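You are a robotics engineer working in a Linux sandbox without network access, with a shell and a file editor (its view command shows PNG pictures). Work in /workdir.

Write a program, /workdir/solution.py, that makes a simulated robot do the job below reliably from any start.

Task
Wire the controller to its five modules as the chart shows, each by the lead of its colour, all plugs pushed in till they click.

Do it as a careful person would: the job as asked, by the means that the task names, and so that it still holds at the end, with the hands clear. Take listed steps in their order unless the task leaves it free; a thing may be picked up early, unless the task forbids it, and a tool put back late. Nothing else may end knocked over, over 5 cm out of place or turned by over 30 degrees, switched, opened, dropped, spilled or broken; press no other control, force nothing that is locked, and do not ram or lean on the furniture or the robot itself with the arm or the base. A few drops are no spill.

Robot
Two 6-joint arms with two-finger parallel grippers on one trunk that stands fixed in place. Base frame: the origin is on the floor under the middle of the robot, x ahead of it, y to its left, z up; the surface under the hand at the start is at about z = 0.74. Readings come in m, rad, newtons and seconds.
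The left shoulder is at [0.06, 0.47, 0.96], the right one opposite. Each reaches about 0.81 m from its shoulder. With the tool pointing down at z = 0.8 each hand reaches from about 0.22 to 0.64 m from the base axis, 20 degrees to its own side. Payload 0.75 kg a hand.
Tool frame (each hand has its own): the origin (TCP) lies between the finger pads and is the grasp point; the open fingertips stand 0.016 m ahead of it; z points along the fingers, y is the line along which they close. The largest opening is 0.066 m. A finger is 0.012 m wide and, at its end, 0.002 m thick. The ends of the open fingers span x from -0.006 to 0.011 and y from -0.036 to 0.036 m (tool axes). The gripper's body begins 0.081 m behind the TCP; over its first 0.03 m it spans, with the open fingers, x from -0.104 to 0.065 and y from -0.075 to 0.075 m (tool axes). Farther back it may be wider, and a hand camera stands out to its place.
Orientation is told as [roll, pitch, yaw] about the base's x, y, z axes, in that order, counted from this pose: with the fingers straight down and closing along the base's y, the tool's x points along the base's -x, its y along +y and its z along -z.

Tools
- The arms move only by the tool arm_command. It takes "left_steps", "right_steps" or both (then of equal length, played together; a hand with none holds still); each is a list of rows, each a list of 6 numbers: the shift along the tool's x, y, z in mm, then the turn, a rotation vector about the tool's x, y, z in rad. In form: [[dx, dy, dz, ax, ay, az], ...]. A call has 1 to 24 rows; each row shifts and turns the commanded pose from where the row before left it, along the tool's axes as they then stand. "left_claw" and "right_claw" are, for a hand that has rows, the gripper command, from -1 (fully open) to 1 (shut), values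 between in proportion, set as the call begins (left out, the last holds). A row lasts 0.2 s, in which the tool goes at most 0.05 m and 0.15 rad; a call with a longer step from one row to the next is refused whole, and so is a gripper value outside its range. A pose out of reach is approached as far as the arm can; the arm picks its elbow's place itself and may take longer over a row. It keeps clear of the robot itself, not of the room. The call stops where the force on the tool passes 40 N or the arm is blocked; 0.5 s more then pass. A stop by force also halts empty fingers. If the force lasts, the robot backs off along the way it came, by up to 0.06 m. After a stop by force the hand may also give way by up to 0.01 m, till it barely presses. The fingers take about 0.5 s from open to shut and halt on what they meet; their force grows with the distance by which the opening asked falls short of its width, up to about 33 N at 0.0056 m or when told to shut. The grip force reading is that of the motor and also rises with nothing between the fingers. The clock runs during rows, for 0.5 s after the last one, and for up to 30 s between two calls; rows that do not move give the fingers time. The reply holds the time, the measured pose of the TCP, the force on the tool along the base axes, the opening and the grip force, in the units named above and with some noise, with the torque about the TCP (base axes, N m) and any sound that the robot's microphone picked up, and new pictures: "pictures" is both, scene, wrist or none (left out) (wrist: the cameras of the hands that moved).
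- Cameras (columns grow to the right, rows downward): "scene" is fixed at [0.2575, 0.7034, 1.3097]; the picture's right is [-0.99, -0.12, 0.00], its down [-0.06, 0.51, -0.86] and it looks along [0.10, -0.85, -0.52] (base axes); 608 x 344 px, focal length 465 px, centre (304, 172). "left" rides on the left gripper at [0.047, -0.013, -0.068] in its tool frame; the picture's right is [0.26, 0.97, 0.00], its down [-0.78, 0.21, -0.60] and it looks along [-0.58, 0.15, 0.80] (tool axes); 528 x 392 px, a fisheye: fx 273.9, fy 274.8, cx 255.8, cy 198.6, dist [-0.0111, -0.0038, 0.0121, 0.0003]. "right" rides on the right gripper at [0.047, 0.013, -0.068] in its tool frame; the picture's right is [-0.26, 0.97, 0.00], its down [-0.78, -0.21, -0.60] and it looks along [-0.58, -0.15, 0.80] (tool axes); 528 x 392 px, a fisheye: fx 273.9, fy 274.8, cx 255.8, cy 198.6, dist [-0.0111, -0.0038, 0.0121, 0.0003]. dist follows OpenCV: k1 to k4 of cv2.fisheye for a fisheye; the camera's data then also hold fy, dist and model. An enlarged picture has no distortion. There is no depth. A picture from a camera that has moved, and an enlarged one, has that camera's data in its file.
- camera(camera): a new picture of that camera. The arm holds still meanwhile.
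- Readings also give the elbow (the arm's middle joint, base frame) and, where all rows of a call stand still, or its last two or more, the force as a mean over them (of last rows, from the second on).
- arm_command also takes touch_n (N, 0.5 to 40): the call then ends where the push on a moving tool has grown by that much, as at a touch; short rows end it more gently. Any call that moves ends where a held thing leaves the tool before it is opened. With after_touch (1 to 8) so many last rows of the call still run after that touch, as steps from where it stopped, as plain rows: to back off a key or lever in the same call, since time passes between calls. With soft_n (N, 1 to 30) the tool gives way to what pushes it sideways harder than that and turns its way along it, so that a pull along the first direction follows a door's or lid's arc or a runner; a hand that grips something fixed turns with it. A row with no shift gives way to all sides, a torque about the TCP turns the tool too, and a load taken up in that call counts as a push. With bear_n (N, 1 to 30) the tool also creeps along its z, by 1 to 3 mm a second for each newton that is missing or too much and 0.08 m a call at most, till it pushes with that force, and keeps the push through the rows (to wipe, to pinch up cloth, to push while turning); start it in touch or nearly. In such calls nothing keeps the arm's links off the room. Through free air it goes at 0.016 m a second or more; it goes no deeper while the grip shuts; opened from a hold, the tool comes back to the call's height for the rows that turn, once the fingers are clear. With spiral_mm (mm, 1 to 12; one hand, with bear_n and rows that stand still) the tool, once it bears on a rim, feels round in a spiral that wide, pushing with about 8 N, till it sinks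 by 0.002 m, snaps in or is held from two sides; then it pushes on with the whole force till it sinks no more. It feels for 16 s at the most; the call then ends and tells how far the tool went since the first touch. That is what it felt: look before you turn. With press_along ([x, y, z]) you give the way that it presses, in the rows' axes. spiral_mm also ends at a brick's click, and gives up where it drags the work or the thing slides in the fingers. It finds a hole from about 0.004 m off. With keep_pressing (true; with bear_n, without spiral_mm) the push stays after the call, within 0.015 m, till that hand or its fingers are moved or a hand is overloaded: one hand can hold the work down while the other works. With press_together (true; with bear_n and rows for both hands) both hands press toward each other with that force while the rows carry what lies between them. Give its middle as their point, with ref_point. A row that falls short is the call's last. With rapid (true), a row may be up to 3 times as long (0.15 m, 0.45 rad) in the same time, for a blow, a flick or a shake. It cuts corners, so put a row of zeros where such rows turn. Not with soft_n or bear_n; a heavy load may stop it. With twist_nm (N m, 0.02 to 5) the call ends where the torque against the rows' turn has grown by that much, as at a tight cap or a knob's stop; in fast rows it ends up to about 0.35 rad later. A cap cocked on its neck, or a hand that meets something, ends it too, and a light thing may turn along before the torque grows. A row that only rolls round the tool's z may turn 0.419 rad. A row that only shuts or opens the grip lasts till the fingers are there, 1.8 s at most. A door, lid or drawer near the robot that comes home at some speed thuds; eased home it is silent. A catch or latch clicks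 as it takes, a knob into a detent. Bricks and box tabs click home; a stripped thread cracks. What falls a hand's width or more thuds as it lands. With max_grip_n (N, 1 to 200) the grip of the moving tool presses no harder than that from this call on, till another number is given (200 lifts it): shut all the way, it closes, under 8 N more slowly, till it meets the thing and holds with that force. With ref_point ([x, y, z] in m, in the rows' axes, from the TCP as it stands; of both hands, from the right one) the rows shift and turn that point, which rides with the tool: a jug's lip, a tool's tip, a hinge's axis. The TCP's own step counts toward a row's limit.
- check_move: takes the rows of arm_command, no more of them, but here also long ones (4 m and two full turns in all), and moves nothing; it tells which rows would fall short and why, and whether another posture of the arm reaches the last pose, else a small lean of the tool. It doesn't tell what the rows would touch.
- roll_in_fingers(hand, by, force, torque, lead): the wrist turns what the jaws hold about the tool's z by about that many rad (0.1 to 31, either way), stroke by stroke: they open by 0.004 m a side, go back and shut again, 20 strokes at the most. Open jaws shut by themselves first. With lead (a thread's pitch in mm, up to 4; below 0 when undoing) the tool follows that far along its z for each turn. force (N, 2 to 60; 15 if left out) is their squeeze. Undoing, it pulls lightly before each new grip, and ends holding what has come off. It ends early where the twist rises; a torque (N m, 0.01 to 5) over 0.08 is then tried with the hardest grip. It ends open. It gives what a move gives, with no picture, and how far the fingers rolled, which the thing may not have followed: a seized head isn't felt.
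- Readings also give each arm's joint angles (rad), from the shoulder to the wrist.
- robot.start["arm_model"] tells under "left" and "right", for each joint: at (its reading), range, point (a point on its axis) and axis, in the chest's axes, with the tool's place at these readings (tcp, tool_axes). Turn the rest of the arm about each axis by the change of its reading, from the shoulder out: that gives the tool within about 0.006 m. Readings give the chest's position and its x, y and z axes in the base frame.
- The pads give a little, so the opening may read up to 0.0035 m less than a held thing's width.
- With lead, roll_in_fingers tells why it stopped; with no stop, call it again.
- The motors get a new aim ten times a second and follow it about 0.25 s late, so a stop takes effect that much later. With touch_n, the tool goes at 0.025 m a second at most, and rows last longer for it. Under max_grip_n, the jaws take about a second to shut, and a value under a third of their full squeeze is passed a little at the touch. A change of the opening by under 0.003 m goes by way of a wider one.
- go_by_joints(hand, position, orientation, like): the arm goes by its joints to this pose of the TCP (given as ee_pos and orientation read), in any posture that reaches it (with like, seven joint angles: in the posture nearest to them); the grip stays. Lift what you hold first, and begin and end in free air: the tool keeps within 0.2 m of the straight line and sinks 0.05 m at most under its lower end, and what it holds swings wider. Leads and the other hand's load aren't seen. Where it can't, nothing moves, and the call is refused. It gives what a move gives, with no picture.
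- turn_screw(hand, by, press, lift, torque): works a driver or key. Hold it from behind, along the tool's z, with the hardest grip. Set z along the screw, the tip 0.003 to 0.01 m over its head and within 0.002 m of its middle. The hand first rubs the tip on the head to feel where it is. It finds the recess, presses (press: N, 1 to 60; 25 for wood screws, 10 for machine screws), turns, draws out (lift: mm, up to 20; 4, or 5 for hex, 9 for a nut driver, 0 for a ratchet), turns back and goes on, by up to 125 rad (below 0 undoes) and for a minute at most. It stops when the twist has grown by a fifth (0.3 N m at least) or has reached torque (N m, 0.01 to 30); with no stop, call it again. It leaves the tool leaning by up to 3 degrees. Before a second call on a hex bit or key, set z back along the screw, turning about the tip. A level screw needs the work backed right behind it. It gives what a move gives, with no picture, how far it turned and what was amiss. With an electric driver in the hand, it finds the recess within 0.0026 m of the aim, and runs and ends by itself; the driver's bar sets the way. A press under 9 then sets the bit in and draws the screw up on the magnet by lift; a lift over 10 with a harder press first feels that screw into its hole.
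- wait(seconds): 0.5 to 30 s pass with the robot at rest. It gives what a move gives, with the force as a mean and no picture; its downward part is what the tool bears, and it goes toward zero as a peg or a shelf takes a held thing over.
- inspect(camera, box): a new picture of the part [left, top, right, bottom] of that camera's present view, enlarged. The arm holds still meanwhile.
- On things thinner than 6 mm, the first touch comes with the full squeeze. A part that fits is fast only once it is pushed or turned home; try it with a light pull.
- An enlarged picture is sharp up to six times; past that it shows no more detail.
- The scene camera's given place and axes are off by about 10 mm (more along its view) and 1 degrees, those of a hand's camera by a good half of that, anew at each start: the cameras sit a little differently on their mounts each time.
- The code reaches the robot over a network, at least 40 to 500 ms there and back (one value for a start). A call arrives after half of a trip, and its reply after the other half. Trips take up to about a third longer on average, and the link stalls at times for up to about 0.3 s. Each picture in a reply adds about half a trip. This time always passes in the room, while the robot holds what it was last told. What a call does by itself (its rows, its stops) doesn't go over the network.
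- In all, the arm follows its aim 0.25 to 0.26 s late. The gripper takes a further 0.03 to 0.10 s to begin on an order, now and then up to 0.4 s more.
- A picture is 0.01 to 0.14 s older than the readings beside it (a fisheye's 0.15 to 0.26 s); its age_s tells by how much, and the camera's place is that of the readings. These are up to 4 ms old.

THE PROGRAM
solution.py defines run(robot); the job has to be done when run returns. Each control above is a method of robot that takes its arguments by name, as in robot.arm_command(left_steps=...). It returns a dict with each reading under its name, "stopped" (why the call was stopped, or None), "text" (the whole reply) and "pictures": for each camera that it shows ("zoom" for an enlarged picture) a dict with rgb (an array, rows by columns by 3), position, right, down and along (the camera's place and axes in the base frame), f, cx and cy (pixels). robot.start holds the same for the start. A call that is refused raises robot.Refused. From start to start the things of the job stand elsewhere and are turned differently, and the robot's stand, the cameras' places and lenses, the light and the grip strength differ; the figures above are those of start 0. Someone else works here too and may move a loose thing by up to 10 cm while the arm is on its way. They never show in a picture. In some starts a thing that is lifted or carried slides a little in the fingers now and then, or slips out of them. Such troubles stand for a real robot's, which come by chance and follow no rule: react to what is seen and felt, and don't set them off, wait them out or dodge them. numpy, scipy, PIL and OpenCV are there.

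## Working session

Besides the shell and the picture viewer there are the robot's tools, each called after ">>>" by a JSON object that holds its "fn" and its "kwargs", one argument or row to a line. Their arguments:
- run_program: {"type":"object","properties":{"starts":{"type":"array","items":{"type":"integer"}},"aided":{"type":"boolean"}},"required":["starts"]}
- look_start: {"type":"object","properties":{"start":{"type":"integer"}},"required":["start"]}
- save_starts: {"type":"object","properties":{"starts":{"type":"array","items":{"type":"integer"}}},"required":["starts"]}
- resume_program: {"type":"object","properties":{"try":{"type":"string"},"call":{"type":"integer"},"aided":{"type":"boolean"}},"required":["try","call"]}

Start 0 reads:
time_s: 0.0
left_ee_pos: [0.2655, 0.1162, 1.0817]
left_orientation: [0.019, 0.011, -0.004]
left_contact_force: [0.3, -0.1, 0.0]
left_torque: [0.05, -0.01, -0.03]
left_opening: 0.066
left_gripper_force: 0.0
left_joint angles: [1.044, 0.192, 0.0, 1.25, 0.002, 1.721, 1.04]
left_elbow: [0.1179, 0.3701, 1.243]
right_ee_pos: [0.3372, -0.1021, 1.0127]
right_orientation: [-0.018, 0.012, 0.005]
right_contact_force: [-0.3, -0.7, -0.1]
right_torque: [0.0, 0.0, 0.0]
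right_opening: 0.066
right_gripper_force: 0.1
right_joint angles: [0.925, 0.374, 0.0, 1.215, 0.0, 1.576, 0.92]
right_elbow: [0.1589, -0.338, 1.2179]
chest position: [-0.0, -0.0, 0.96]
chest axes: [[1.0, 0.0004, 0.0], [-0.0004, 1.0, 0.0], [0.0, 0.0, 1.0]]
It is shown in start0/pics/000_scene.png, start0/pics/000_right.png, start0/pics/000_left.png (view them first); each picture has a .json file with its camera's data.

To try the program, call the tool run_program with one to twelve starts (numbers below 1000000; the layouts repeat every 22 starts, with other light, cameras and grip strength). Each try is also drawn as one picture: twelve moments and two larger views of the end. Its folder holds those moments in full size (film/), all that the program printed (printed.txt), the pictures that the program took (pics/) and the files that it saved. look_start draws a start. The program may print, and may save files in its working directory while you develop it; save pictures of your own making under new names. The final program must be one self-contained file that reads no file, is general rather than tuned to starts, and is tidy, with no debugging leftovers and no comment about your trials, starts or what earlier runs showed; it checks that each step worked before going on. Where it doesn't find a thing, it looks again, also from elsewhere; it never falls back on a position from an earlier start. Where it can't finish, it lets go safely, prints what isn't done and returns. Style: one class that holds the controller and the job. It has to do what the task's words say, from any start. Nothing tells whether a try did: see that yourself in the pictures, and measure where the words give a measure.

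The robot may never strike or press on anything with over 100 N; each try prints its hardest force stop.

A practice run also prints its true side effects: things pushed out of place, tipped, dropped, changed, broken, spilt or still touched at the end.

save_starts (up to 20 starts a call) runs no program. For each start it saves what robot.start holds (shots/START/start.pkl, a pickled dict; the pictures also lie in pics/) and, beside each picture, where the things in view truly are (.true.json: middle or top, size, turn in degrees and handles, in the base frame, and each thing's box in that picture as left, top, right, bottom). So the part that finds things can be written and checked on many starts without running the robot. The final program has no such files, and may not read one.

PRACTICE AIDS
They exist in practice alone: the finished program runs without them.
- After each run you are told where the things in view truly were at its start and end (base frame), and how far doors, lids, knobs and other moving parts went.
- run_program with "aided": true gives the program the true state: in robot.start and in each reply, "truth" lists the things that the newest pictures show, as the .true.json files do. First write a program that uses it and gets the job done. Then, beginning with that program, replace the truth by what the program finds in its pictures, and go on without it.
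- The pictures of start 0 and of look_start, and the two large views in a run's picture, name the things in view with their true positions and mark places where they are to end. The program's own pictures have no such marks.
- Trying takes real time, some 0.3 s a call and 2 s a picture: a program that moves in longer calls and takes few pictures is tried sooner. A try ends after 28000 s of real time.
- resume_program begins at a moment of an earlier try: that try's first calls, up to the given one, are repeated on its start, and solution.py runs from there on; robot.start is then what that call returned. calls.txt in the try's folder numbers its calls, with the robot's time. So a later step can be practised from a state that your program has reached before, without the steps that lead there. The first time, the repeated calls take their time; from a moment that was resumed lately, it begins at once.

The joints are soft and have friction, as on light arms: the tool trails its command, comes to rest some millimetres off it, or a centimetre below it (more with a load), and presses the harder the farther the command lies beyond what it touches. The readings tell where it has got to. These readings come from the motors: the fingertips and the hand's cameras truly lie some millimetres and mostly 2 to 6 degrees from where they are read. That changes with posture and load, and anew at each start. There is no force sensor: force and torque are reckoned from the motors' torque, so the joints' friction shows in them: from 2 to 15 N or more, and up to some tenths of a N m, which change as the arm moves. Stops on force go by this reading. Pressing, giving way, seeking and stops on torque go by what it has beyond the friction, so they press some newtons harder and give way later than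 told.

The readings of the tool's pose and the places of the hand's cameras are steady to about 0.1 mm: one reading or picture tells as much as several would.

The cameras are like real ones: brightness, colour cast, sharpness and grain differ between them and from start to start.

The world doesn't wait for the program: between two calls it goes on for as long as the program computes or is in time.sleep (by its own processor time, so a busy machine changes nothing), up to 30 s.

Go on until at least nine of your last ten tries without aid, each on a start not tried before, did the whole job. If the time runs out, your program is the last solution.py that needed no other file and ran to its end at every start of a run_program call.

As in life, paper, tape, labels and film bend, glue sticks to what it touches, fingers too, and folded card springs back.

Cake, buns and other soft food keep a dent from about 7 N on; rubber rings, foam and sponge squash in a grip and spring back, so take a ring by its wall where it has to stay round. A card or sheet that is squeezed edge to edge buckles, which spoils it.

```bash
cd /workdir; ls -laR . | head -50; cat start0/pics/*.json; nproc; free -g; python3 -V; pip list 2>/dev/null
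```

```text
.:
total 16
drwxr-xr-x  4 agent agent 4096 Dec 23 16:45 .
drwxr-xr-x 22 root  root  4096 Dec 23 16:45 ..
drwxr-xr-x  2 agent agent 4096 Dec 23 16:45 pics
drwxr-xr-x  3 agent agent 4096 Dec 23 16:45 start0

./pics:
total 8
drwxr-xr-x 2 agent agent 4096 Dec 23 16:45 .
drwxr-xr-x 4 agent agent 4096 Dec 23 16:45 ..

./start0:
total 12
drwxr-xr-x 3 agent agent 4096 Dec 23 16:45 .
drwxr-xr-x 4 agent agent 4096 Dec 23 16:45 ..
drwxr-xr-x 2 agent agent 4096 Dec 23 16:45 pics

./start0/pics:
total 1000
drwxr-xr-x 2 agent agent   4096 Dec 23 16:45 .
drwxr-xr-x 3 agent agent   4096 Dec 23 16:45 ..
-rw-r--r-- 1 agent agent    274 Jan  1  1970 000_left.json
-rw-r--r-- 1 agent agent 299397 Jan  1  1970 000_left.png
-rw-r--r-- 1 agent agent    278 Jan  1  1970 000_right.json
-rw-r--r-- 1 agent agent 348847 Jan  1  1970 000_right.png
-rw-r--r-- 1 agent agent    199 Jan  1  1970 000_scene.json
-rw-r--r-- 1 agent agent 345341 Jan  1  1970 000_scene.png
{"position": [0.2182, 0.1033, 1.1494], "right": [-0.2513, 0.9677, 0.0209], "down": [0.783, 0.1906, 0.5921], "along": [0.5689, 0.1652, -0.8056], "f": 273.9, "cx": 255.8, "cy": 198.6, "fy": 274.8, "dist": [-0.0111, -0.0038, 0.0121, 0.0003], "model": "fisheye", "age_s": 0.194}{"position": [0.2897, -0.0889, 1.0813], "right": [0.2519, 0.9676, -0.0201], "down": [0.7838, -0.1918, 0.5906], "along": [0.5675, -0.1645, -0.8067], "f": 273.9, "cx": 255.8, "cy": 198.6, "fy": 274.8, "dist": [-0.0111, -0.0038, 0.0121, 0.0003], "model": "fisheye", "age_s": 0.185}{"position": [0.2575, 0.7034, 1.3097], "right": [-0.9928, -0.1195, 0.0], "down": [-0.0617, 0.5129, -0.8562], "along": [0.1023, -0.8501, -0.5166], "f": 464.7, "cx": 304.0, "cy": 172.0, "age_s": 0.094}2
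               total        used        free      shared  buff/cache   available
Mem:               3           0           3           0           0           3
Swap:              0           0           0
Python 3.13.15
```

View /workdir/start0/pics/000_scene.png

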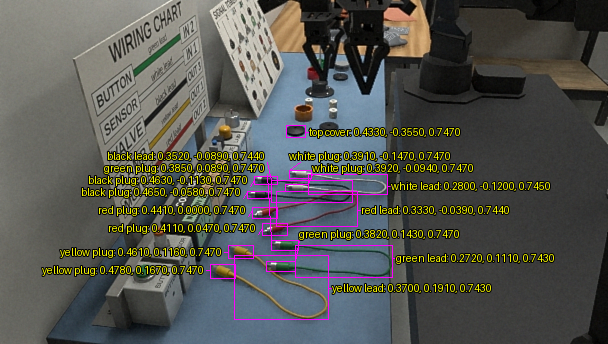

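View /workdir/start0/pics/000_right.png

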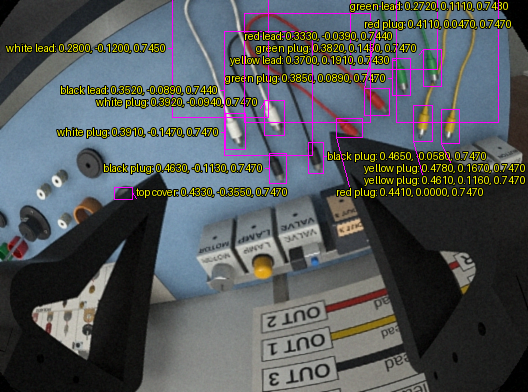

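View /workdir/start0/pics/000_left.png

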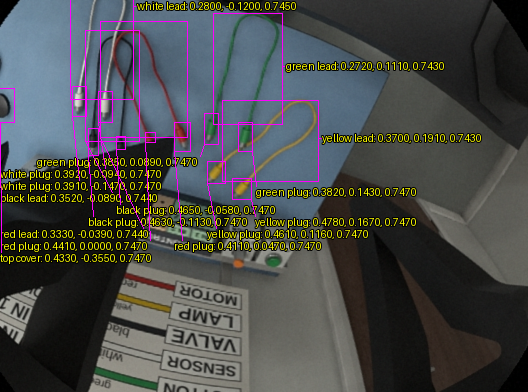

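>>> {"fn": "save_starts", "kwargs": {
  "starts": [0,1,2,3,4,5,6,7,8,9,10,11,12,13,14,15,16,17,18,19]
}}

```text
shots/0: start.pkl, pics/000_scene.true.json, pics/000_right.true.json, pics/000_left.true.json
shots/1: start.pkl, pics/000_scene.true.json, pics/000_right.true.json, pics/000_left.true.json
shots/2: start.pkl, pics/000_scene.true.json, pics/000_right.true.json, pics/000_left.true.json
shots/3: start.pkl, pics/000_scene.true.json, pics/000_right.true.json, pics/000_left.true.json
shots/4: start.pkl, pics/000_scene.true.json, pics/000_right.true.json, pics/000_left.true.json
shots/5: start.pkl, pics/000_scene.true.json, pics/000_right.true.json, pics/000_left.true.json
shots/6: start.pkl, pics/000_scene.true.json, pics/000_right.true.json, pics/000_left.true.json
shots/7: start.pkl, pics/000_scene.true.json, pics/000_right.true.json, pics/000_left.true.json
shots/8: start.pkl, pics/000_scene.true.json, pics/000_right.true.json, pics/000_left.true.json
shots/9: start.pkl, pics/000_scene.true.json, pics/000_right.true.json, pics/000_left.true.json
shots/10: start.pkl, pics/000_scene.true.json, pics/000_right.true.json, pics/000_left.true.json
shots/11: start.pkl, pics/000_scene.true.json, pics/000_right.true.json, pics/000_left.true.json
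shots/12: start.pkl, pics/000_scene.true.json, pics/000_right.true.json, pics/000_left.true.json
shots/13: start.pkl, pics/000_scene.true.json, pics/000_right.true.json, pics/000_left.true.json
shots/14: start.pkl, pics/000_scene.true.json, pics/000_right.true.json, pics/000_left.true.json
shots/15: start.pkl, pics/000_scene.true.json, pics/000_right.true.json, pics/000_left.true.json
shots/16: start.pkl, pics/000_scene.true.json, pics/000_right.true.json, pics/000_left.true.json
shots/17: start.pkl, pics/000_scene.true.json, pics/000_right.true.json, pics/000_left.true.json
shots/18: start.pkl, pics/000_scene.true.json, pics/000_right.true.json, pics/000_left.true.json
shots/19: start.pkl, pics/000_scene.true.json, pics/000_right.true.json, pics/000_left.true.json
```

>>> {"fn": "look_start", "kwargs": {
  "start": 1
}}

```text
time_s: 0.0
left_ee_pos: [0.4394, 0.3974, 1.05]
left_orientation: [0.003, 0.019, -0.002]
left_contact_force: [-0.5, -1.0, -0.4]
left_torque: [-0.01, 0.02, 0.01]
left_opening: 0.066
left_gripper_force: 0.1
left_joint angles: [0.188, 0.105, 0.0, 1.475, 0.0, 1.583, 0.187]
left_elbow: [0.149, 0.4531, 1.2518]
right_ee_pos: [0.2842, -0.0497, 1.0589]
right_orientation: [-0.019, 0.011, 0.005]
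right_contact_force: [0.1, -0.1, 0.0]
right_torque: [0.0, -0.01, -0.02]
right_opening: 0.066
right_gripper_force: 0.0
right_joint angles: [1.08, 0.457, 0.0, 0.925, 0.0, 1.78, 1.075]
right_elbow: [0.1479, -0.306, 1.203]
chest position: [-0.0, 0.0, 0.96]
chest axes: [[1.0, 0.0004, 0.0], [-0.0004, 1.0, 0.0], [0.0, 0.0, 1.0]]
pictures: runs/002_start1/pics/000_scene.png, runs/002_start1/pics/000_right.png, runs/002_start1/pics/000_left.png
```

```bash
cd /workdir; mkdir -p tmp; cat > mont.py <<'E'
import sys,cv2,numpy as np
def mont(files,out,cols=3,scale=1.0,labels=None):
    ims=[]
    for i,f in enumerate(files):
        im=cv2.imread(f) if isinstance(f,str) else f.copy()
        if scale!=1: im=cv2.resize(im,None,fx=scale,fy=scale,interpolation=cv2.INTER_AREA if scale<1 else cv2.INTER_CUBIC)
        lab=labels[i] if labels else (f[-34:] if isinstance(f,str) else '')
        cv2.putText(im,lab,(3,12),0,0.4,(0,255,255),1)
        ims.append(im)
    h=max(i.shape[0] for i in ims);w=max(i.shape[1] for i in ims)
    rows=(len(ims)+cols-1)//cols
    M=np.zeros((rows*h,cols*w,3),np.uint8)
    for k,i in enumerate(ims):
        M[k//cols*h:k//cols*h+i.shape[0],k%cols*w:k%cols*w+i.shape[1]]=i
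    cv2.imwrite(out,M)
if __name__=='__main__':
    mont(sys.argv[4:],sys.argv[1],int(sys.argv[2]),float(sys.argv[3]))
E
python3 mont.py tmp/m.png 3 1 shots/{0,1,2,3,4,5,6,7,8,9,10,11}/pics/000_scene.png
python3 - <<'E'
import json,glob
names=set()
for f in glob.glob('/workdir/shots/*/pics/*.true.json'):
    for t in json.load(open(f))['things']: names.add(t['name'])
print(names)
E
```

```text
{'yellow plug', 'green plug', 'white lead', 'red plug', 'green lead', 'divider disc', 'red lead', 'black lead', 'white plug', 'yellow lead', 'black plug', 'top cover'}
```

View /workdir/tmp/m.png

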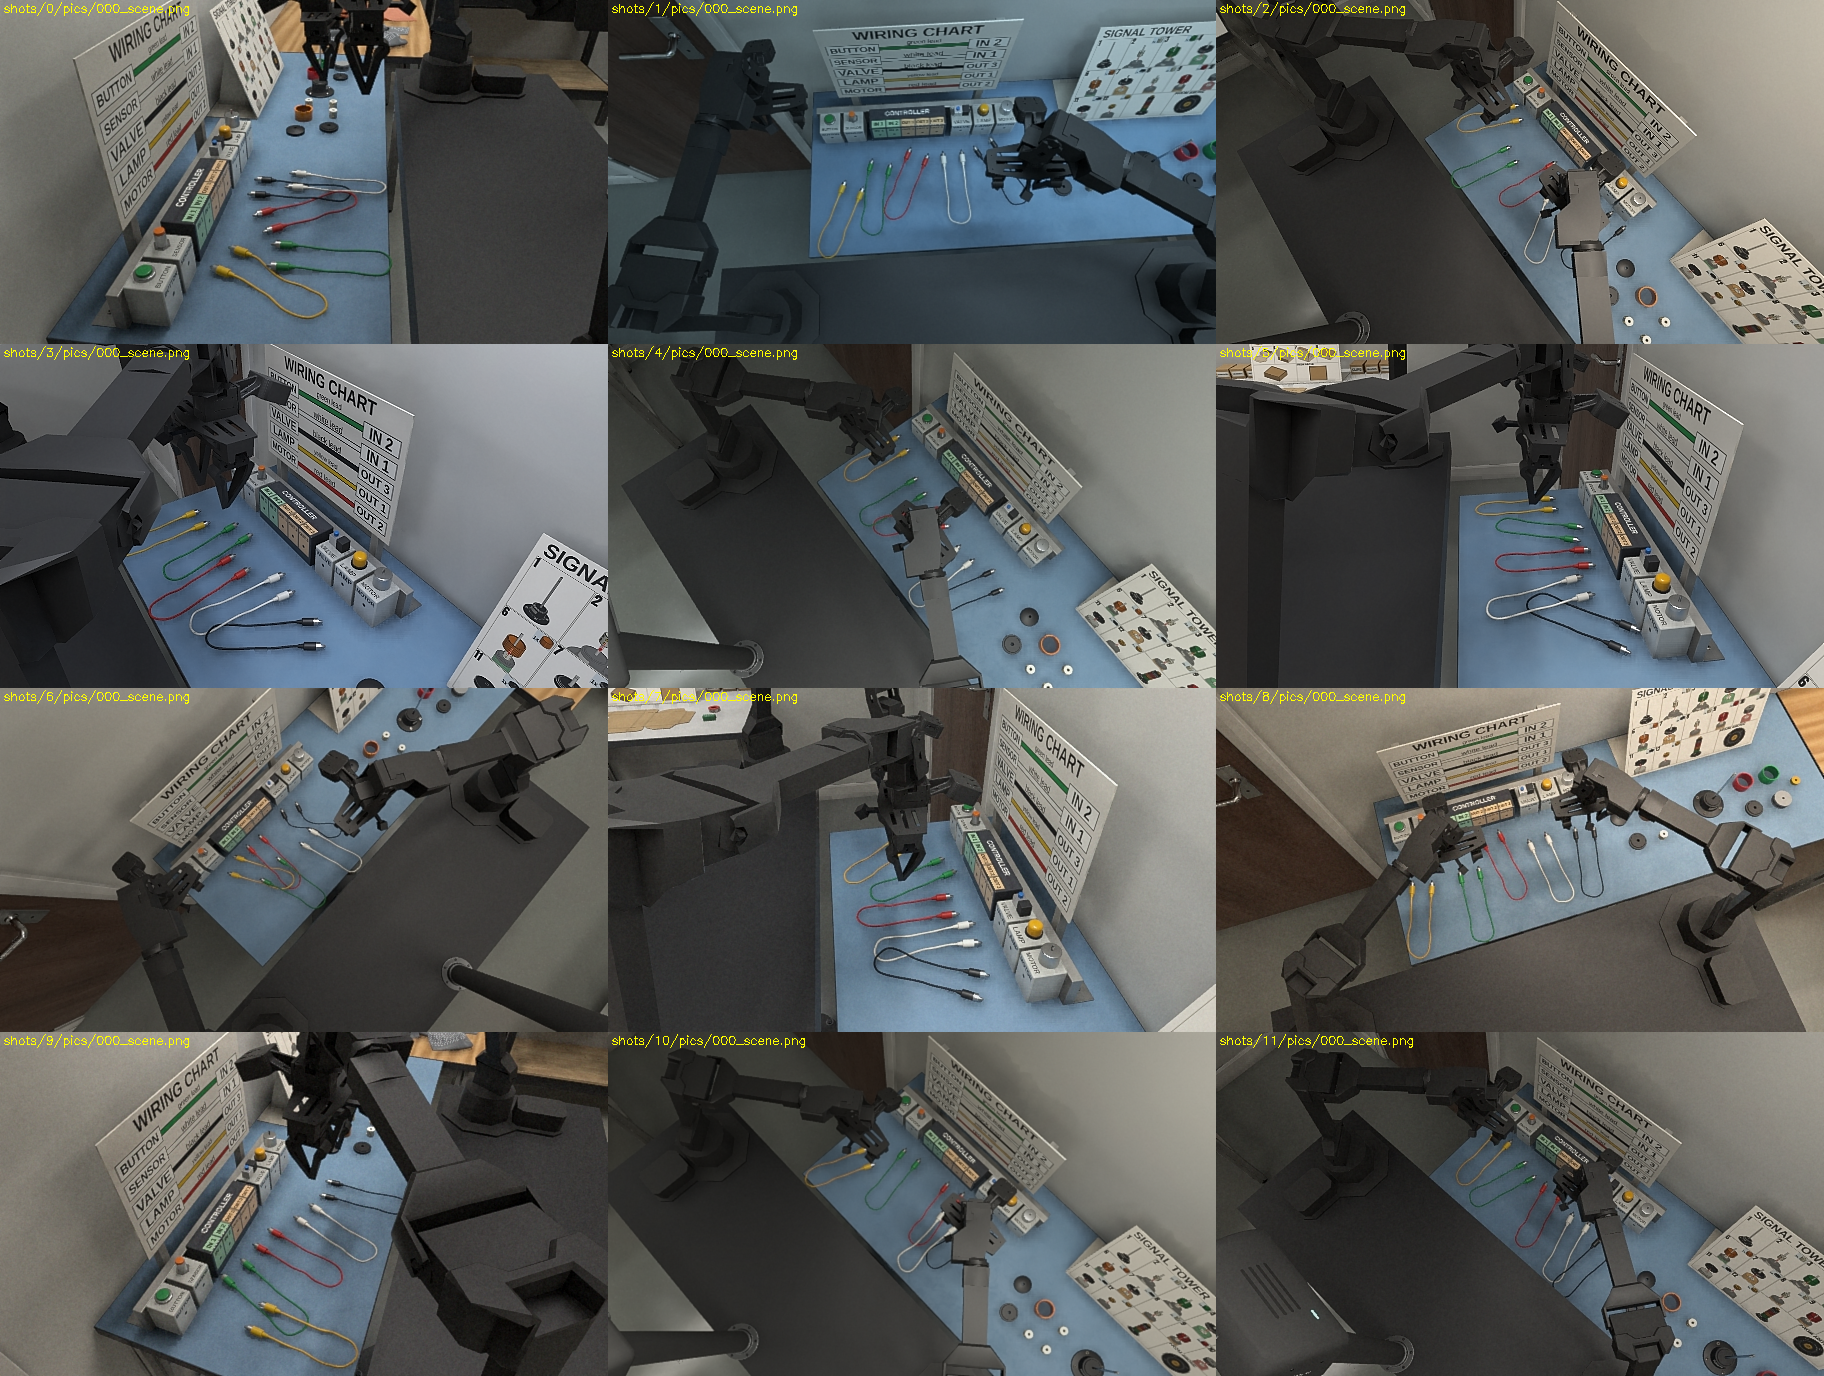

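>>> {"fn": "save_starts", "kwargs": {
  "starts": [20,21,22,23,24,25,44,45]
}}

```text
shots/20: start.pkl, pics/000_scene.true.json, pics/000_right.true.json, pics/000_left.true.json
shots/21: start.pkl, pics/000_scene.true.json, pics/000_right.true.json, pics/000_left.true.json
shots/22: start.pkl, pics/000_scene.true.json, pics/000_right.true.json, pics/000_left.true.json
shots/23: start.pkl, pics/000_scene.true.json, pics/000_right.true.json, pics/000_left.true.json
shots/24: start.pkl, pics/000_scene.true.json, pics/000_right.true.json, pics/000_left.true.json
shots/25: start.pkl, pics/000_scene.true.json, pics/000_right.true.json, pics/000_left.true.json
shots/44: start.pkl, pics/000_scene.true.json, pics/000_right.true.json, pics/000_left.true.json
shots/45: start.pkl, pics/000_scene.true.json, pics/000_right.true.json, pics/000_left.true.json
```

```bash
cd /workdir; python3 mont.py tmp/m.png 3 1 shots/{12,13,14,15,16,17,18,19,20,21,22,23}/pics/000_scene.png
python3 - <<'E'
import json,glob,pickle
for s in list(range(26))+[44,45]:
    th={}
    for f in glob.glob(f'/workdir/shots/{s}/pics/*.true.json'):
        for t in json.load(open(f))['things']:
            if 'plug' in t['name']: th[(t['name'],tuple(t['centre']))]=t['yaw']
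    st=pickle.load(open(f'/workdir/shots/{s}/start.pkl','rb'))
    print(s,st['left_ee_pos'],st['right_ee_pos'],st['arm_model']['left']['point'][1],st['chest position'])
    print('   ',' '.join(f"{k[0][:3]}({k[1][0]:.3f},{k[1][1]:.3f},{k[1][2]:.3f},{v+90:.0f})" for k,v in sorted(th.items(),key=lambda kv:-kv[0][1][1])))
E
```

```text
0 [0.2655, 0.1162, 1.0817] [0.3372, -0.1021, 1.0127] [0.06, 0.47, 0.0] [-0.0, -0.0, 0.96]
    yel(0.478,0.167,0.747,-19) gre(0.382,0.143,0.747,3) yel(0.461,0.116,0.747,-19) gre(0.385,0.089,0.747,3) red(0.411,0.047,0.747,32) red(0.441,0.000,0.747,33) bla(0.465,-0.058,0.747,3) whi(0.392,-0.094,0.747,4) bla(0.463,-0.113,0.747,2) whi(0.391,-0.147,0.747,-1)
1 [0.4394, 0.3974, 1.05] [0.2842, -0.0497, 1.0589] [0.06, 0.47, 0.0] [-0.0, 0.0, 0.96]
    yel(0.383,0.333,0.747,-24) yel(0.362,0.283,0.747,-24) gre(0.442,0.254,0.747,-17) gre(0.426,0.202,0.747,-17) red(0.472,0.145,0.747,-25) red(0.449,0.096,0.747,-25) whi(0.452,0.044,0.747,2) whi(0.453,-0.010,0.747,2) bla(0.466,-0.056,0.747,27) bla(0.490,-0.104,0.747,27)
2 [0.3124, 0.1662, 1.0882] [0.3357, -0.1055, 1.0117] [0.06, 0.47, 0.0] [-0.0001, -0.0, 0.9599]
    yel(0.492,0.294,0.747,-25) yel(0.470,0.244,0.747,-25) gre(0.379,0.187,0.747,-12) gre(0.368,0.134,0.747,-12) red(0.460,0.059,0.747,-8) red(0.452,0.005,0.747,-8) whi(0.386,-0.015,0.747,30) whi(0.413,-0.063,0.747,30) bla(0.492,-0.165,0.747,-1) bla(0.492,-0.220,0.747,-1)
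3 [0.341, 0.0924, 1.012] [0.3073, -0.1745, 1.0731] [0.06, 0.47, 0.0] [0.0002, -0.0, 0.9601]
    yel(0.387,0.189,0.747,-1) yel(0.386,0.135,0.747,-1) gre(0.440,0.090,0.747,9) gre(0.448,0.036,0.747,9) red(0.383,-0.001,0.747,7) red(0.390,-0.055,0.747,7) whi(0.441,-0.104,0.747,-5) whi(0.431,-0.155,0.747,-7) bla(0.435,-0.235,0.747,-34) bla(0.406,-0.279,0.747,-35)
4 [0.3114, 0.1678, 1.0637] [0.2745, -0.0885, 1.064] [0.06, 0.47, 0.0] [0.0001, -0.0001, 0.9602]
    yel(0.466,0.293,0.747,-6) yel(0.460,0.239,0.747,-6) gre(0.422,0.151,0.747,-7) gre(0.415,0.097,0.747,-5) red(0.424,0.039,0.747,-28) red(0.407,-0.014,0.747,-32) whi(0.390,-0.090,0.747,6) whi(0.395,-0.142,0.747,-2) bla(0.422,-0.196,0.747,-14) bla(0.407,-0.250,0.747,-17)
5 [0.3678, 0.1987, 1.0206] [0.338, -0.1006, 1.0279] [0.06, 0.47, 0.0] [0.0, -0.0001, 0.9599]
    yel(0.434,0.314,0.747,-3) yel(0.431,0.260,0.747,-3) gre(0.478,0.178,0.747,-22) gre(0.458,0.128,0.747,-22) red(0.471,0.086,0.747,-4) red(0.467,0.032,0.747,-4) whi(0.432,-0.006,0.747,12) whi(0.443,-0.059,0.747,10) bla(0.503,-0.141,0.747,-38) bla(0.470,-0.184,0.747,-38)
6 [0.4353, 0.327, 1.0258] [0.278, -0.0772, 1.0714] [0.06, 0.47, 0.0] [-0.0, 0.0, 0.96]
    yel(0.463,0.231,0.747,26) yel(0.489,0.181,0.747,26) gre(0.371,0.176,0.748,17) red(0.481,0.135,0.748,-1) gre(0.381,0.094,0.748,7) red(0.475,0.082,0.747,2) whi(0.360,0.006,0.747,13) bla(0.484,-0.024,0.747,-21) whi(0.373,-0.046,0.747,13) bla(0.465,-0.074,0.747,-21)
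7 [0.3317, 0.1214, 0.9845] [0.329, -0.1273, 0.9848] [0.06, 0.47, 0.0] [0.0001, -0.0001, 0.96]
    yel(0.369,0.252,0.747,37) yel(0.401,0.208,0.747,37) gre(0.455,0.142,0.747,19) gre(0.473,0.091,0.747,19) red(0.441,0.017,0.747,-1) red(0.439,-0.037,0.747,-1) whi(0.466,-0.071,0.747,2) whi(0.463,-0.119,0.747,-7) bla(0.455,-0.189,0.747,-24) bla(0.430,-0.231,0.747,-30)
8 [0.3455, 0.0731, 1.0262] [0.3526, -0.2244, 1.0345] [0.06, 0.47, 0.0] [-0.0003, 0.0, 0.96]
    yel(0.402,0.222,0.747,-17) yel(0.386,0.170,0.747,-17) gre(0.391,0.084,0.747,-3) gre(0.388,0.030,0.747,-3) red(0.470,-0.005,0.747,9) red(0.478,-0.058,0.747,9) whi(0.425,-0.132,0.747,6) whi(0.431,-0.186,0.747,6) bla(0.421,-0.266,0.747,-12) bla(0.410,-0.319,0.747,-12)
9 [0.3093, 0.1729, 1.109] [0.3449, -0.0696, 0.9833] [0.06, 0.47, 0.0] [0.0001, -0.0, 0.9601]
    yel(0.395,0.279,0.747,-4) yel(0.392,0.225,0.748,-4) gre(0.497,0.196,0.747,-23) gre(0.476,0.146,0.747,-23) red(0.467,0.096,0.747,-13) red(0.455,0.043,0.747,-13) whi(0.413,-0.011,0.747,-21) whi(0.393,-0.062,0.747,-21) bla(0.377,-0.110,0.747,2) bla(0.379,-0.164,0.747,2)
10 [0.3354, 0.1135, 1.0116] [0.3577, -0.215, 1.0263] [0.06, 0.47, 0.0] [-0.0001, -0.0001, 0.9599]
    yel(0.377,0.203,0.747,-23) yel(0.356,0.153,0.747,-23) gre(0.455,0.113,0.747,9) gre(0.463,0.059,0.747,9) red(0.473,-0.053,0.747,9) whi(0.406,-0.106,0.748,9) red(0.483,-0.107,0.747,9) whi(0.404,-0.158,0.747,-6) bla(0.475,-0.196,0.747,-24) bla(0.453,-0.245,0.747,-24)
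11 [0.3104, 0.1695, 1.0554] [0.3358, -0.106, 0.9841] [0.06, 0.47, 0.0] [-0.0002, 0.0002, 0.9601]
    yel(0.430,0.270,0.747,0) yel(0.430,0.216,0.747,0) gre(0.408,0.139,0.747,-18) gre(0.391,0.087,0.747,-18) red(0.397,0.039,0.747,13) red(0.410,-0.014,0.747,13) whi(0.376,-0.082,0.747,14) whi(0.387,-0.134,0.747,9) bla(0.372,-0.184,0.747,-3) bla(0.372,-0.240,0.747,-8)
12 [0.3303, 0.1262, 0.9847] [0.3045, -0.18, 1.0774] [0.06, 0.47, 0.0] [0.0001, 0.0, 0.9599]
    yel(0.412,0.189,0.747,-35) yel(0.380,0.145,0.747,-35) gre(0.394,0.097,0.747,-6) gre(0.388,0.043,0.747,-6) red(0.459,-0.026,0.747,14) red(0.472,-0.078,0.747,14) whi(0.389,-0.125,0.747,-24) whi(0.366,-0.174,0.747,-25) bla(0.443,-0.249,0.747,26) bla(0.467,-0.298,0.747,26)
13 [0.2673, 0.1126, 1.0765] [0.3368, -0.1044, 0.9842] [0.06, 0.47, 0.0] [-0.0, 0.0, 0.96]
    yel(0.404,0.285,0.747,27) yel(0.430,0.237,0.747,25) gre(0.420,0.143,0.747,-19) gre(0.409,0.086,0.747,-14) red(0.453,0.026,0.747,16) red(0.466,-0.026,0.747,11) whi(0.410,-0.105,0.747,205) whi(0.416,-0.153,0.748,169) bla(0.455,-0.170,0.747,-3) bla(0.452,-0.224,0.747,-3)
14 [0.3128, 0.166, 1.1052] [0.3476, -0.0509, 0.9832] [0.06, 0.47, 0.0] [0.0001, -0.0, 0.96]
    yel(0.426,0.333,0.747,-35) yel(0.395,0.289,0.747,-35) gre(0.407,0.200,0.747,-25) gre(0.384,0.151,0.747,-25) red(0.471,0.104,0.747,-32) red(0.443,0.058,0.747,-32) whi(0.395,-0.038,0.747,8) whi(0.403,-0.091,0.747,8) bla(0.389,-0.129,0.747,5) bla(0.393,-0.183,0.747,5)
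15 [0.3889, 0.2559, 1.0573] [0.3468, -0.0589, 0.983] [0.06, 0.47, 0.0] [-0.0001, 0.0, 0.9601]
    yel(0.380,0.319,0.747,10) yel(0.389,0.265,0.747,10) gre(0.384,0.204,0.747,0) gre(0.384,0.150,0.747,0) red(0.410,0.094,0.747,18) red(0.425,0.044,0.748,11) whi(0.486,-0.038,0.747,-24) whi(0.463,-0.087,0.747,-24) bla(0.469,-0.155,0.747,-15) bla(0.455,-0.208,0.747,-15)
16 [0.4259, 0.3833, 1.0852] [0.3502, -0.0208, 0.9823] [0.06, 0.47, 0.0] [-0.0002, 0.0, 0.96]
    yel(0.371,0.367,0.747,13) yel(0.383,0.314,0.747,13) gre(0.467,0.230,0.747,16) gre(0.478,0.177,0.747,15) red(0.412,0.108,0.748,-22) red(0.390,0.060,0.747,-26) whi(0.473,0.024,0.747,-19) whi(0.455,-0.027,0.747,-19) bla(0.387,-0.060,0.747,22) bla(0.407,-0.111,0.747,22)
17 [0.3403, 0.094, 1.0286] [0.3684, -0.1963, 1.0116] [0.06, 0.47, 0.0] [-0.0, 0.0, 0.9599]
    yel(0.416,0.226,0.747,31) yel(0.445,0.179,0.747,31) gre(0.401,0.104,0.748,2) gre(0.400,0.052,0.747,-3) red(0.416,0.011,0.747,0) red(0.416,-0.043,0.747,0) whi(0.418,-0.107,0.747,3) whi(0.420,-0.162,0.747,3) bla(0.439,-0.263,0.747,8) bla(0.446,-0.317,0.747,8)
18 [0.3126, 0.1667, 1.0383] [0.3376, -0.101, 1.0213] [0.06, 0.47, 0.0] [-0.0, -0.0, 0.9601]
    yel(0.414,0.331,0.747,-20) yel(0.396,0.280,0.747,-20) gre(0.418,0.209,0.747,-19) gre(0.400,0.157,0.747,-19) red(0.469,0.085,0.747,-22) red(0.449,0.034,0.747,-22) whi(0.467,-0.022,0.747,-8) whi(0.460,-0.075,0.747,-8) bla(0.380,-0.118,0.747,18) bla(0.397,-0.169,0.747,18)
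19 [0.3406, 0.0925, 1.0189] [0.3526, -0.2248, 1.02] [0.06, 0.47, 0.0] [0.0001, 0.0, 0.96]
    yel(0.488,0.128,0.747,-6) gre(0.396,0.092,0.747,16) yel(0.483,0.074,0.747,-6) gre(0.412,0.041,0.747,16) red(0.416,-0.004,0.747,3) red(0.419,-0.058,0.747,3) whi(0.422,-0.106,0.747,3) whi(0.421,-0.143,0.747,11) bla(0.486,-0.260,0.747,-35) bla(0.456,-0.305,0.747,-34)
20 [0.4421, 0.3202, 1.017] [0.3421, -0.0821, 0.9839] [0.06, 0.47, 0.0] [-0.0001, -0.0, 0.9598]
    yel(0.425,0.303,0.747,-24) yel(0.404,0.253,0.747,-24) gre(0.393,0.185,0.747,2) gre(0.394,0.131,0.747,2) red(0.429,0.095,0.747,5) red(0.433,0.041,0.747,5) whi(0.428,-0.002,0.747,-7) whi(0.421,-0.056,0.747,-7) bla(0.368,-0.093,0.747,-2) bla(0.366,-0.147,0.747,-2)
21 [0.3531, 0.2241, 1.0565] [0.3419, -0.0834, 1.034] [0.06, 0.47, 0.0] [0.0, 0.0, 0.9599]
    yel(0.390,0.333,0.747,9) yel(0.398,0.281,0.747,10) gre(0.403,0.203,0.747,-25) gre(0.377,0.157,0.747,-29) red(0.389,0.106,0.747,-2) red(0.388,0.052,0.747,-2) whi(0.419,-0.010,0.747,-17) whi(0.403,-0.062,0.747,-17) bla(0.472,-0.165,0.747,-25) bla(0.449,-0.214,0.747,-25)
22 [0.2621, 0.1235, 1.0748] [0.3318, -0.1198, 1.0231] [0.06, 0.47, 0.0] [-0.0001, 0.0001, 0.96]
    yel(0.478,0.167,0.747,-19) gre(0.382,0.143,0.747,3) yel(0.461,0.116,0.747,-19) gre(0.385,0.089,0.747,3) red(0.411,0.047,0.747,32) red(0.441,0.000,0.747,33) bla(0.465,-0.058,0.747,3) whi(0.392,-0.094,0.747,4) bla(0.463,-0.113,0.747,2) whi(0.391,-0.147,0.747,-1)
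23 [0.3159, 0.2753, 1.1012] [0.351, -0.0142, 0.9823] [0.06, 0.47, 0.0] [-0.0001, 0.0002, 0.9598]
    yel(0.384,0.333,0.747,-24) yel(0.362,0.283,0.747,-24) gre(0.442,0.253,0.747,-17) gre(0.427,0.201,0.747,-17) red(0.472,0.145,0.747,-25) red(0.449,0.096,0.747,-25) whi(0.452,0.044,0.747,1) whi(0.453,-0.010,0.747,1) bla(0.466,-0.056,0.747,27) bla(0.490,-0.104,0.747,27)
24 [0.3903, 0.312, 1.0355] [0.2767, -0.0807, 1.0642] [0.06, 0.47, 0.0] [-0.0002, 0.0, 0.96]
    yel(0.492,0.294,0.747,-25) yel(0.470,0.244,0.747,-25) gre(0.379,0.187,0.747,-12) gre(0.368,0.134,0.747,-12) red(0.460,0.059,0.747,-8) red(0.452,0.005,0.747,-8) whi(0.386,-0.015,0.747,30) whi(0.413,-0.063,0.747,30) bla(0.492,-0.165,0.747,-1) bla(0.492,-0.220,0.747,-1)
25 [0.3293, 0.1293, 1.0198] [0.3214, -0.1472, 1.0181] [0.06, 0.47, 0.0] [0.0, 0.0001, 0.9601]
    yel(0.387,0.189,0.747,-1) yel(0.386,0.135,0.747,-1) gre(0.440,0.090,0.747,9) gre(0.448,0.036,0.747,9) red(0.383,-0.001,0.747,7) red(0.390,-0.055,0.747,7) whi(0.441,-0.105,0.747,-5) whi(0.431,-0.155,0.747,-7) bla(0.435,-0.235,0.747,-34) bla(0.406,-0.279,0.747,-35)
44 [0.3296, 0.1266, 0.9845] [0.3185, -0.1537, 1.0462] [0.06, 0.47, 0.0] [0.0002, 0.0001, 0.9599]
    yel(0.478,0.167,0.747,-19) gre(0.382,0.143,0.747,3) yel(0.461,0.115,0.747,-19) gre(0.385,0.089,0.747,3) red(0.411,0.046,0.747,32) red(0.441,0.000,0.747,33) bla(0.465,-0.058,0.747,3) whi(0.392,-0.094,0.747,4) bla(0.463,-0.114,0.747,2) whi(0.391,-0.147,0.747,-1)
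45 [0.4253, 0.3797, 1.0063] [0.3462, -0.0626, 0.9831] [0.06, 0.47, 0.0] [-0.0001, 0.0, 0.9598]
    yel(0.384,0.333,0.747,-24) yel(0.362,0.283,0.747,-24) gre(0.442,0.253,0.747,-17) gre(0.427,0.201,0.747,-17) red(0.472,0.145,0.747,-25) red(0.449,0.096,0.747,-25) whi(0.452,0.044,0.747,1) whi(0.453,-0.010,0.747,1) bla(0.466,-0.056,0.747,27) bla(0.490,-0.104,0.747,27)
```

View /workdir/tmp/m.png

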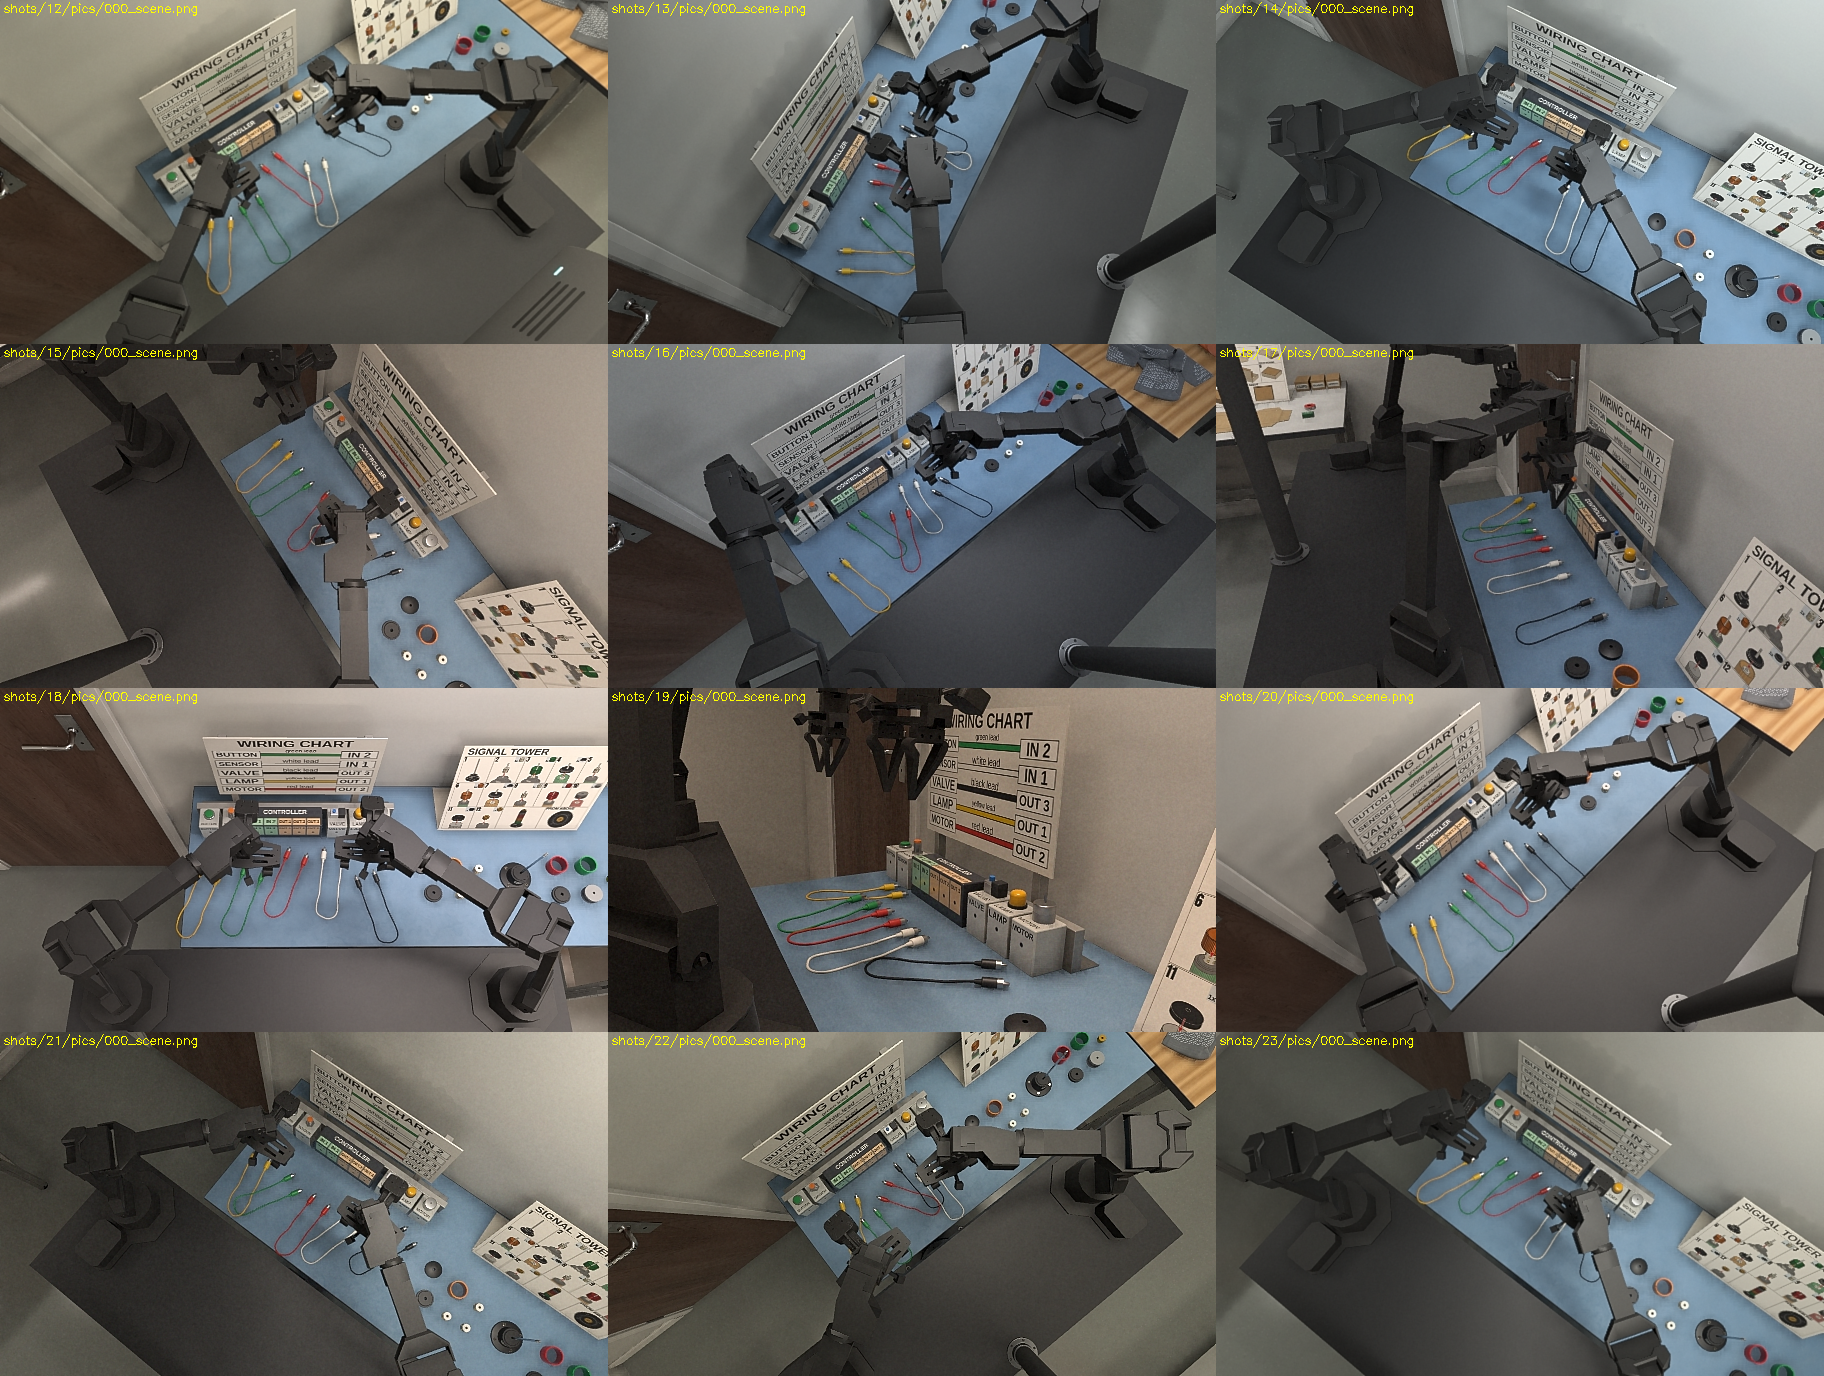

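```bash
cd /workdir; cat > lib0.py <<'E'
import numpy as np, cv2, pickle, time
from scipy.spatial.transform import Rotation as Rot
R0=np.diag([-1.,1.,-1.])
def ori2R(o): return Rot.from_euler('xyz',o).as_matrix()@R0
def R2ori(R): return Rot.from_matrix(R@R0.T).as_euler('xyz')
def toolR(tilt,yaw,roll=0): return ori2R([roll,-np.radians(tilt),np.radians(yaw)])
class Arm:
    def __init__(s,robot):
        s.r=robot; s.st=robot.start; s.log=[]
    def pose(s,h): return np.array(s.st[h+'_ee_pos']),ori2R(s.st[h+'_orientation'])
    def rows(s,p0,Ra,p1,Rb,step=0.04,ang=0.13):
        rv=Rot.from_matrix(Ra.T@Rb).as_rotvec()
        n=int(max(1,np.ceil(np.linalg.norm(p1-p0)/step),np.ceil(np.linalg.norm(rv)/ang)))
        out=[];R=Ra
        for i in range(n):
            out.append([float(v) for v in np.r_[R.T@(p1-p0)/n*1000,rv/n]])
            R=R@Rot.from_rotvec(rv/n).as_matrix()
        return out
    def cmd(s,h,rows,claw=None,**kw):
        a={h+'_steps':rows}
        if claw is not None: a[h+'_claw']=claw
        s.st=s.r.arm_command(**a,**kw); s.log.append(s.st)
        return s.st
    def go(s,h,p,R,**kw):
        p0,Ra=s.pose(h)
        st=s.cmd(h,s.rows(p0,Ra,np.array(p,float),R),**kw)
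        p1,Rb=s.pose(h)
        print('go',h,np.round(p,4),'err mm',np.round((p1-p)*1000,1),'deg',np.round(np.degrees(Rot.from_matrix(Rb@R.T).as_rotvec()),2),'F',st[h+'_contact_force'],st['stopped'],'t',st['time_s'])
        return st
E
cat lib0.py > solution.py; cat >> solution.py <<'E'
def run(robot):
    a=Arm(robot)
    print(robot.start.get('truth'))
    z=robot.inspect(camera='scene',box=[270,150,470,300]); print(z['text']); print({k:v for k,v in z['pictures']['zoom'].items() if k!='rgb'})
    robot.inspect(camera='scene',box=[350,250,430,310])
    robot.inspect(camera='scene',box=[370,200,470,290])
    a.go('left',[0.33,0.35,1.0],toolR(0,0))
    print(a.st['text'])
    a.go('right',[0.40,-0.15,0.88],toolR(30,0),pictures='both')
    print(a.st['text'])
    for i in range(3):
        a.cmd('right',[[0]*6]); print(a.pose('right')[0],a.st['right_orientation'],a.st['time_s'])
    a.go('right',[0.40,-0.15,0.88],toolR(30,0))
    a.go('right',[0.40,-0.15,0.88],toolR(30,0))
    a.go('right',[0.47,-0.15,0.80],toolR(30,0),pictures='both')
    z=robot.inspect(camera='right',box=[156,100,356,300]); print(z['text']); print({k:(v if k!='rgb' else v.shape) for k,v in z['pictures']['zoom'].items()})
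    a.cmd('right',[[0]*6]*3,claw=1,pictures='both'); print(a.st['text'])
    a.cmd('right',[[0]*6]*3,claw=0,pictures='wrist'); print(a.st['text'])
    print(robot.check_move(right_steps=a.rows(*a.pose('right'),np.array([0.5,0.3,0.78]),toolR(30,0))))
E
```

```text
(no output)
```

>>> {"fn": "run_program", "kwargs": {
  "starts": [19],
  "aided": true
}}

```text
start 19: the program ran to its end; ended at 15 s after 15 calls; force stops 0; side effects: none; picture: runs/004_start19/film.png
truly, at the start (base frame, m): green lead middle [0.297, 0.035, 0.743]; green plug middle [0.396, 0.092, 0.747], turned -74.0 degrees; green plug middle [0.412, 0.041, 0.747], turned -74.0 degrees; white lead middle [0.311, -0.136, 0.743]; white plug middle [0.422, -0.106, 0.747], turned -87.0 degrees; white plug middle [0.421, -0.143, 0.747], turned -79.0 degrees; black lead middle [0.379, -0.219, 0.743]; black plug middle [0.486, -0.26, 0.747], turned -125.0 degrees; black plug middle [0.456, -0.305, 0.747], turned -124.0 degrees; yellow lead middle [0.382, 0.136, 0.743]; yellow plug middle [0.488, 0.128, 0.747], turned -96.0 degrees; yellow plug middle [0.483, 0.074, 0.747], turned -96.0 degrees; red lead middle [0.306, -0.037, 0.743]; red plug middle [0.416, -0.004, 0.747], turned -87.0 degrees; red plug middle [0.419, -0.058, 0.747], turned -87.0 degrees; top cover middle [0.433, -0.405, 0.747], turned -90.0 degrees
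truly, at the end (base frame, m): green lead middle [0.297, 0.035, 0.743]; green plug middle [0.396, 0.092, 0.747], turned -74.0 degrees; green plug middle [0.412, 0.041, 0.747], turned -74.0 degrees; white lead middle [0.311, -0.136, 0.743]; white plug middle [0.422, -0.106, 0.747], turned -87.0 degrees; white plug middle [0.421, -0.143, 0.747], turned -79.0 degrees; black lead middle [0.379, -0.219, 0.743]; black plug middle [0.486, -0.26, 0.747], turned -125.0 degrees; black plug middle [0.456, -0.305, 0.747], turned -124.0 degrees; yellow lead middle [0.382, 0.136, 0.743]; yellow plug middle [0.488, 0.128, 0.747], turned -96.0 degrees; yellow plug middle [0.483, 0.074, 0.747], turned -96.0 degrees; red lead middle [0.306, -0.037, 0.743]; red plug middle [0.416, -0.004, 0.747], turned -87.0 degrees; red plug middle [0.419, -0.058, 0.747], turned -87.0 degrees; top cover middle [0.433, -0.405, 0.747], turned -90.0 degrees
here)', 'truth': [{'name': 'green lead', 'centre': [0.297, 0.035, 0.743], 'corners': [[0.228, 0.041, 0.742], [0.237, -0.005, 0.742], [0.39, 0.034, 0.747], [0.375, 0.086, 0.747]], 'top_z': 0.747}, {'name': 'green plug', 'centre': [0.396, 0.092, 0.747], 'size': [0.015, 0.015, 0.05], 'yaw': -74.0, 'tilt': 90, 'foot_top_z': [0.74, 0.755]}, {'name': 'green plug', 'centre': [0.412, 0.041, 0.747], 'size': [0.015, 0.015, 0.05], 'yaw': -74.0, 'tilt': 90, 'foot_top_z': [0.74, 0.755]}, {'name': 'white lead', 'centre': [0.311, -0.136, 0.743], 'corners': [[0.245, -0.117, 0.742], [0.243, -0.163, 0.742], [0.399, -0.147, 0.747], [0.399, -0.107, 0.747]], 'top_z': 0.747}, {'name': 'white plug', 'centre': [0.422, -0.106, 0.747], 'size': [0.015, 0.015, 0.05], 'yaw': -87.0, 'tilt': 90, 'foot_top_z': [0.74, 0.755]}, {'name': 'white plug', 'centre': [0.421, -0.143, 0.747],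 'size': [0.015, 0.015, 0.05], 'yaw': -79.0, 'tilt': 90, 'foot_top_z': [0.74, 0.755]}, {'name': 'black lead', 'centre': [0.379, -0.219, 0.743], 'corners': [[0.31, -0.199, 0.742], [0.437, -0.292, 0.747], [0.467, -0.247, 0.747], [0.339, -0.162, 0.742]], 'top_z': 0.747}, {'name': 'black plug', 'centre': [0.486, -0.26, 0.747], 'size': [0.015, 0.015, 0.05], 'yaw': -125.0, 'tilt': 90, 'foot_top_z': [0.74, 0.755]}, {'name': 'black plug', 'centre': [0.456, -0.305, 0.747], 'size': [0.015, 0.015, 0.05], 'yaw': -124.0, 'tilt': 90, 'foot_top_z': [0.74, 0.755]}, {'name': 'yellow lead', 'centre': [0.382, 0.136, 0.743], 'corners': [[0.31, 0.145, 0.742], [0.46, 0.076, 0.747], [0.466, 0.131, 0.747], [0.325, 0.179, 0.742]], 'top_z': 0.747}, {'name': 'yellow plug', 'centre': [0.488, 0.128, 0.747], 'size': [0.015, 0.015, 0.05], 'yaw': -96.0, 'tilt': 90, 'foot_top_z': [0.74, 0.755]}, {'name': 'yellow plug', 'centre': [0.483, 0.074, 0.747], 'size': [0.015, 0.015, 0.05], 'yaw': -96.0, 'tilt': 90, 'foot_top_z': [0.74, 0.755]}, {'name': 'red lead', 'centre': [0.306, -0.037, 0.743], 'corners': [[0.236, -0.019, 0.742], [0.24, -0.059, 0.742], [0.396, -0.059, 0.747], [0.393, -0.005, 0.747]], 'top_z': 0.747}, {'name': 'red plug', 'centre': [0.416, -0.004, 0.747], 'size': [0.015, 0.015, 0.05], 'yaw': -87.0, 'tilt': 90, 'foot_top_z': [0.74, 0.755]}, {'name': 'red plug', 'centre': [0.419, -0.058, 0.747], 'size': [0.015, 0.015, 0.05], 'yaw': -87.0, 'tilt': 90, 'foot_top_z': [0.74, 0.755]}, {'name': 'top cover', 'centre': [0.433, -0.405, 0.747], 'size': [0.05, 0.05, 0.014], 'yaw': -90.0, 'tilt': 0, 'foot_top_z': [0.74, 0.754]}], 'pictures': {}}
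```

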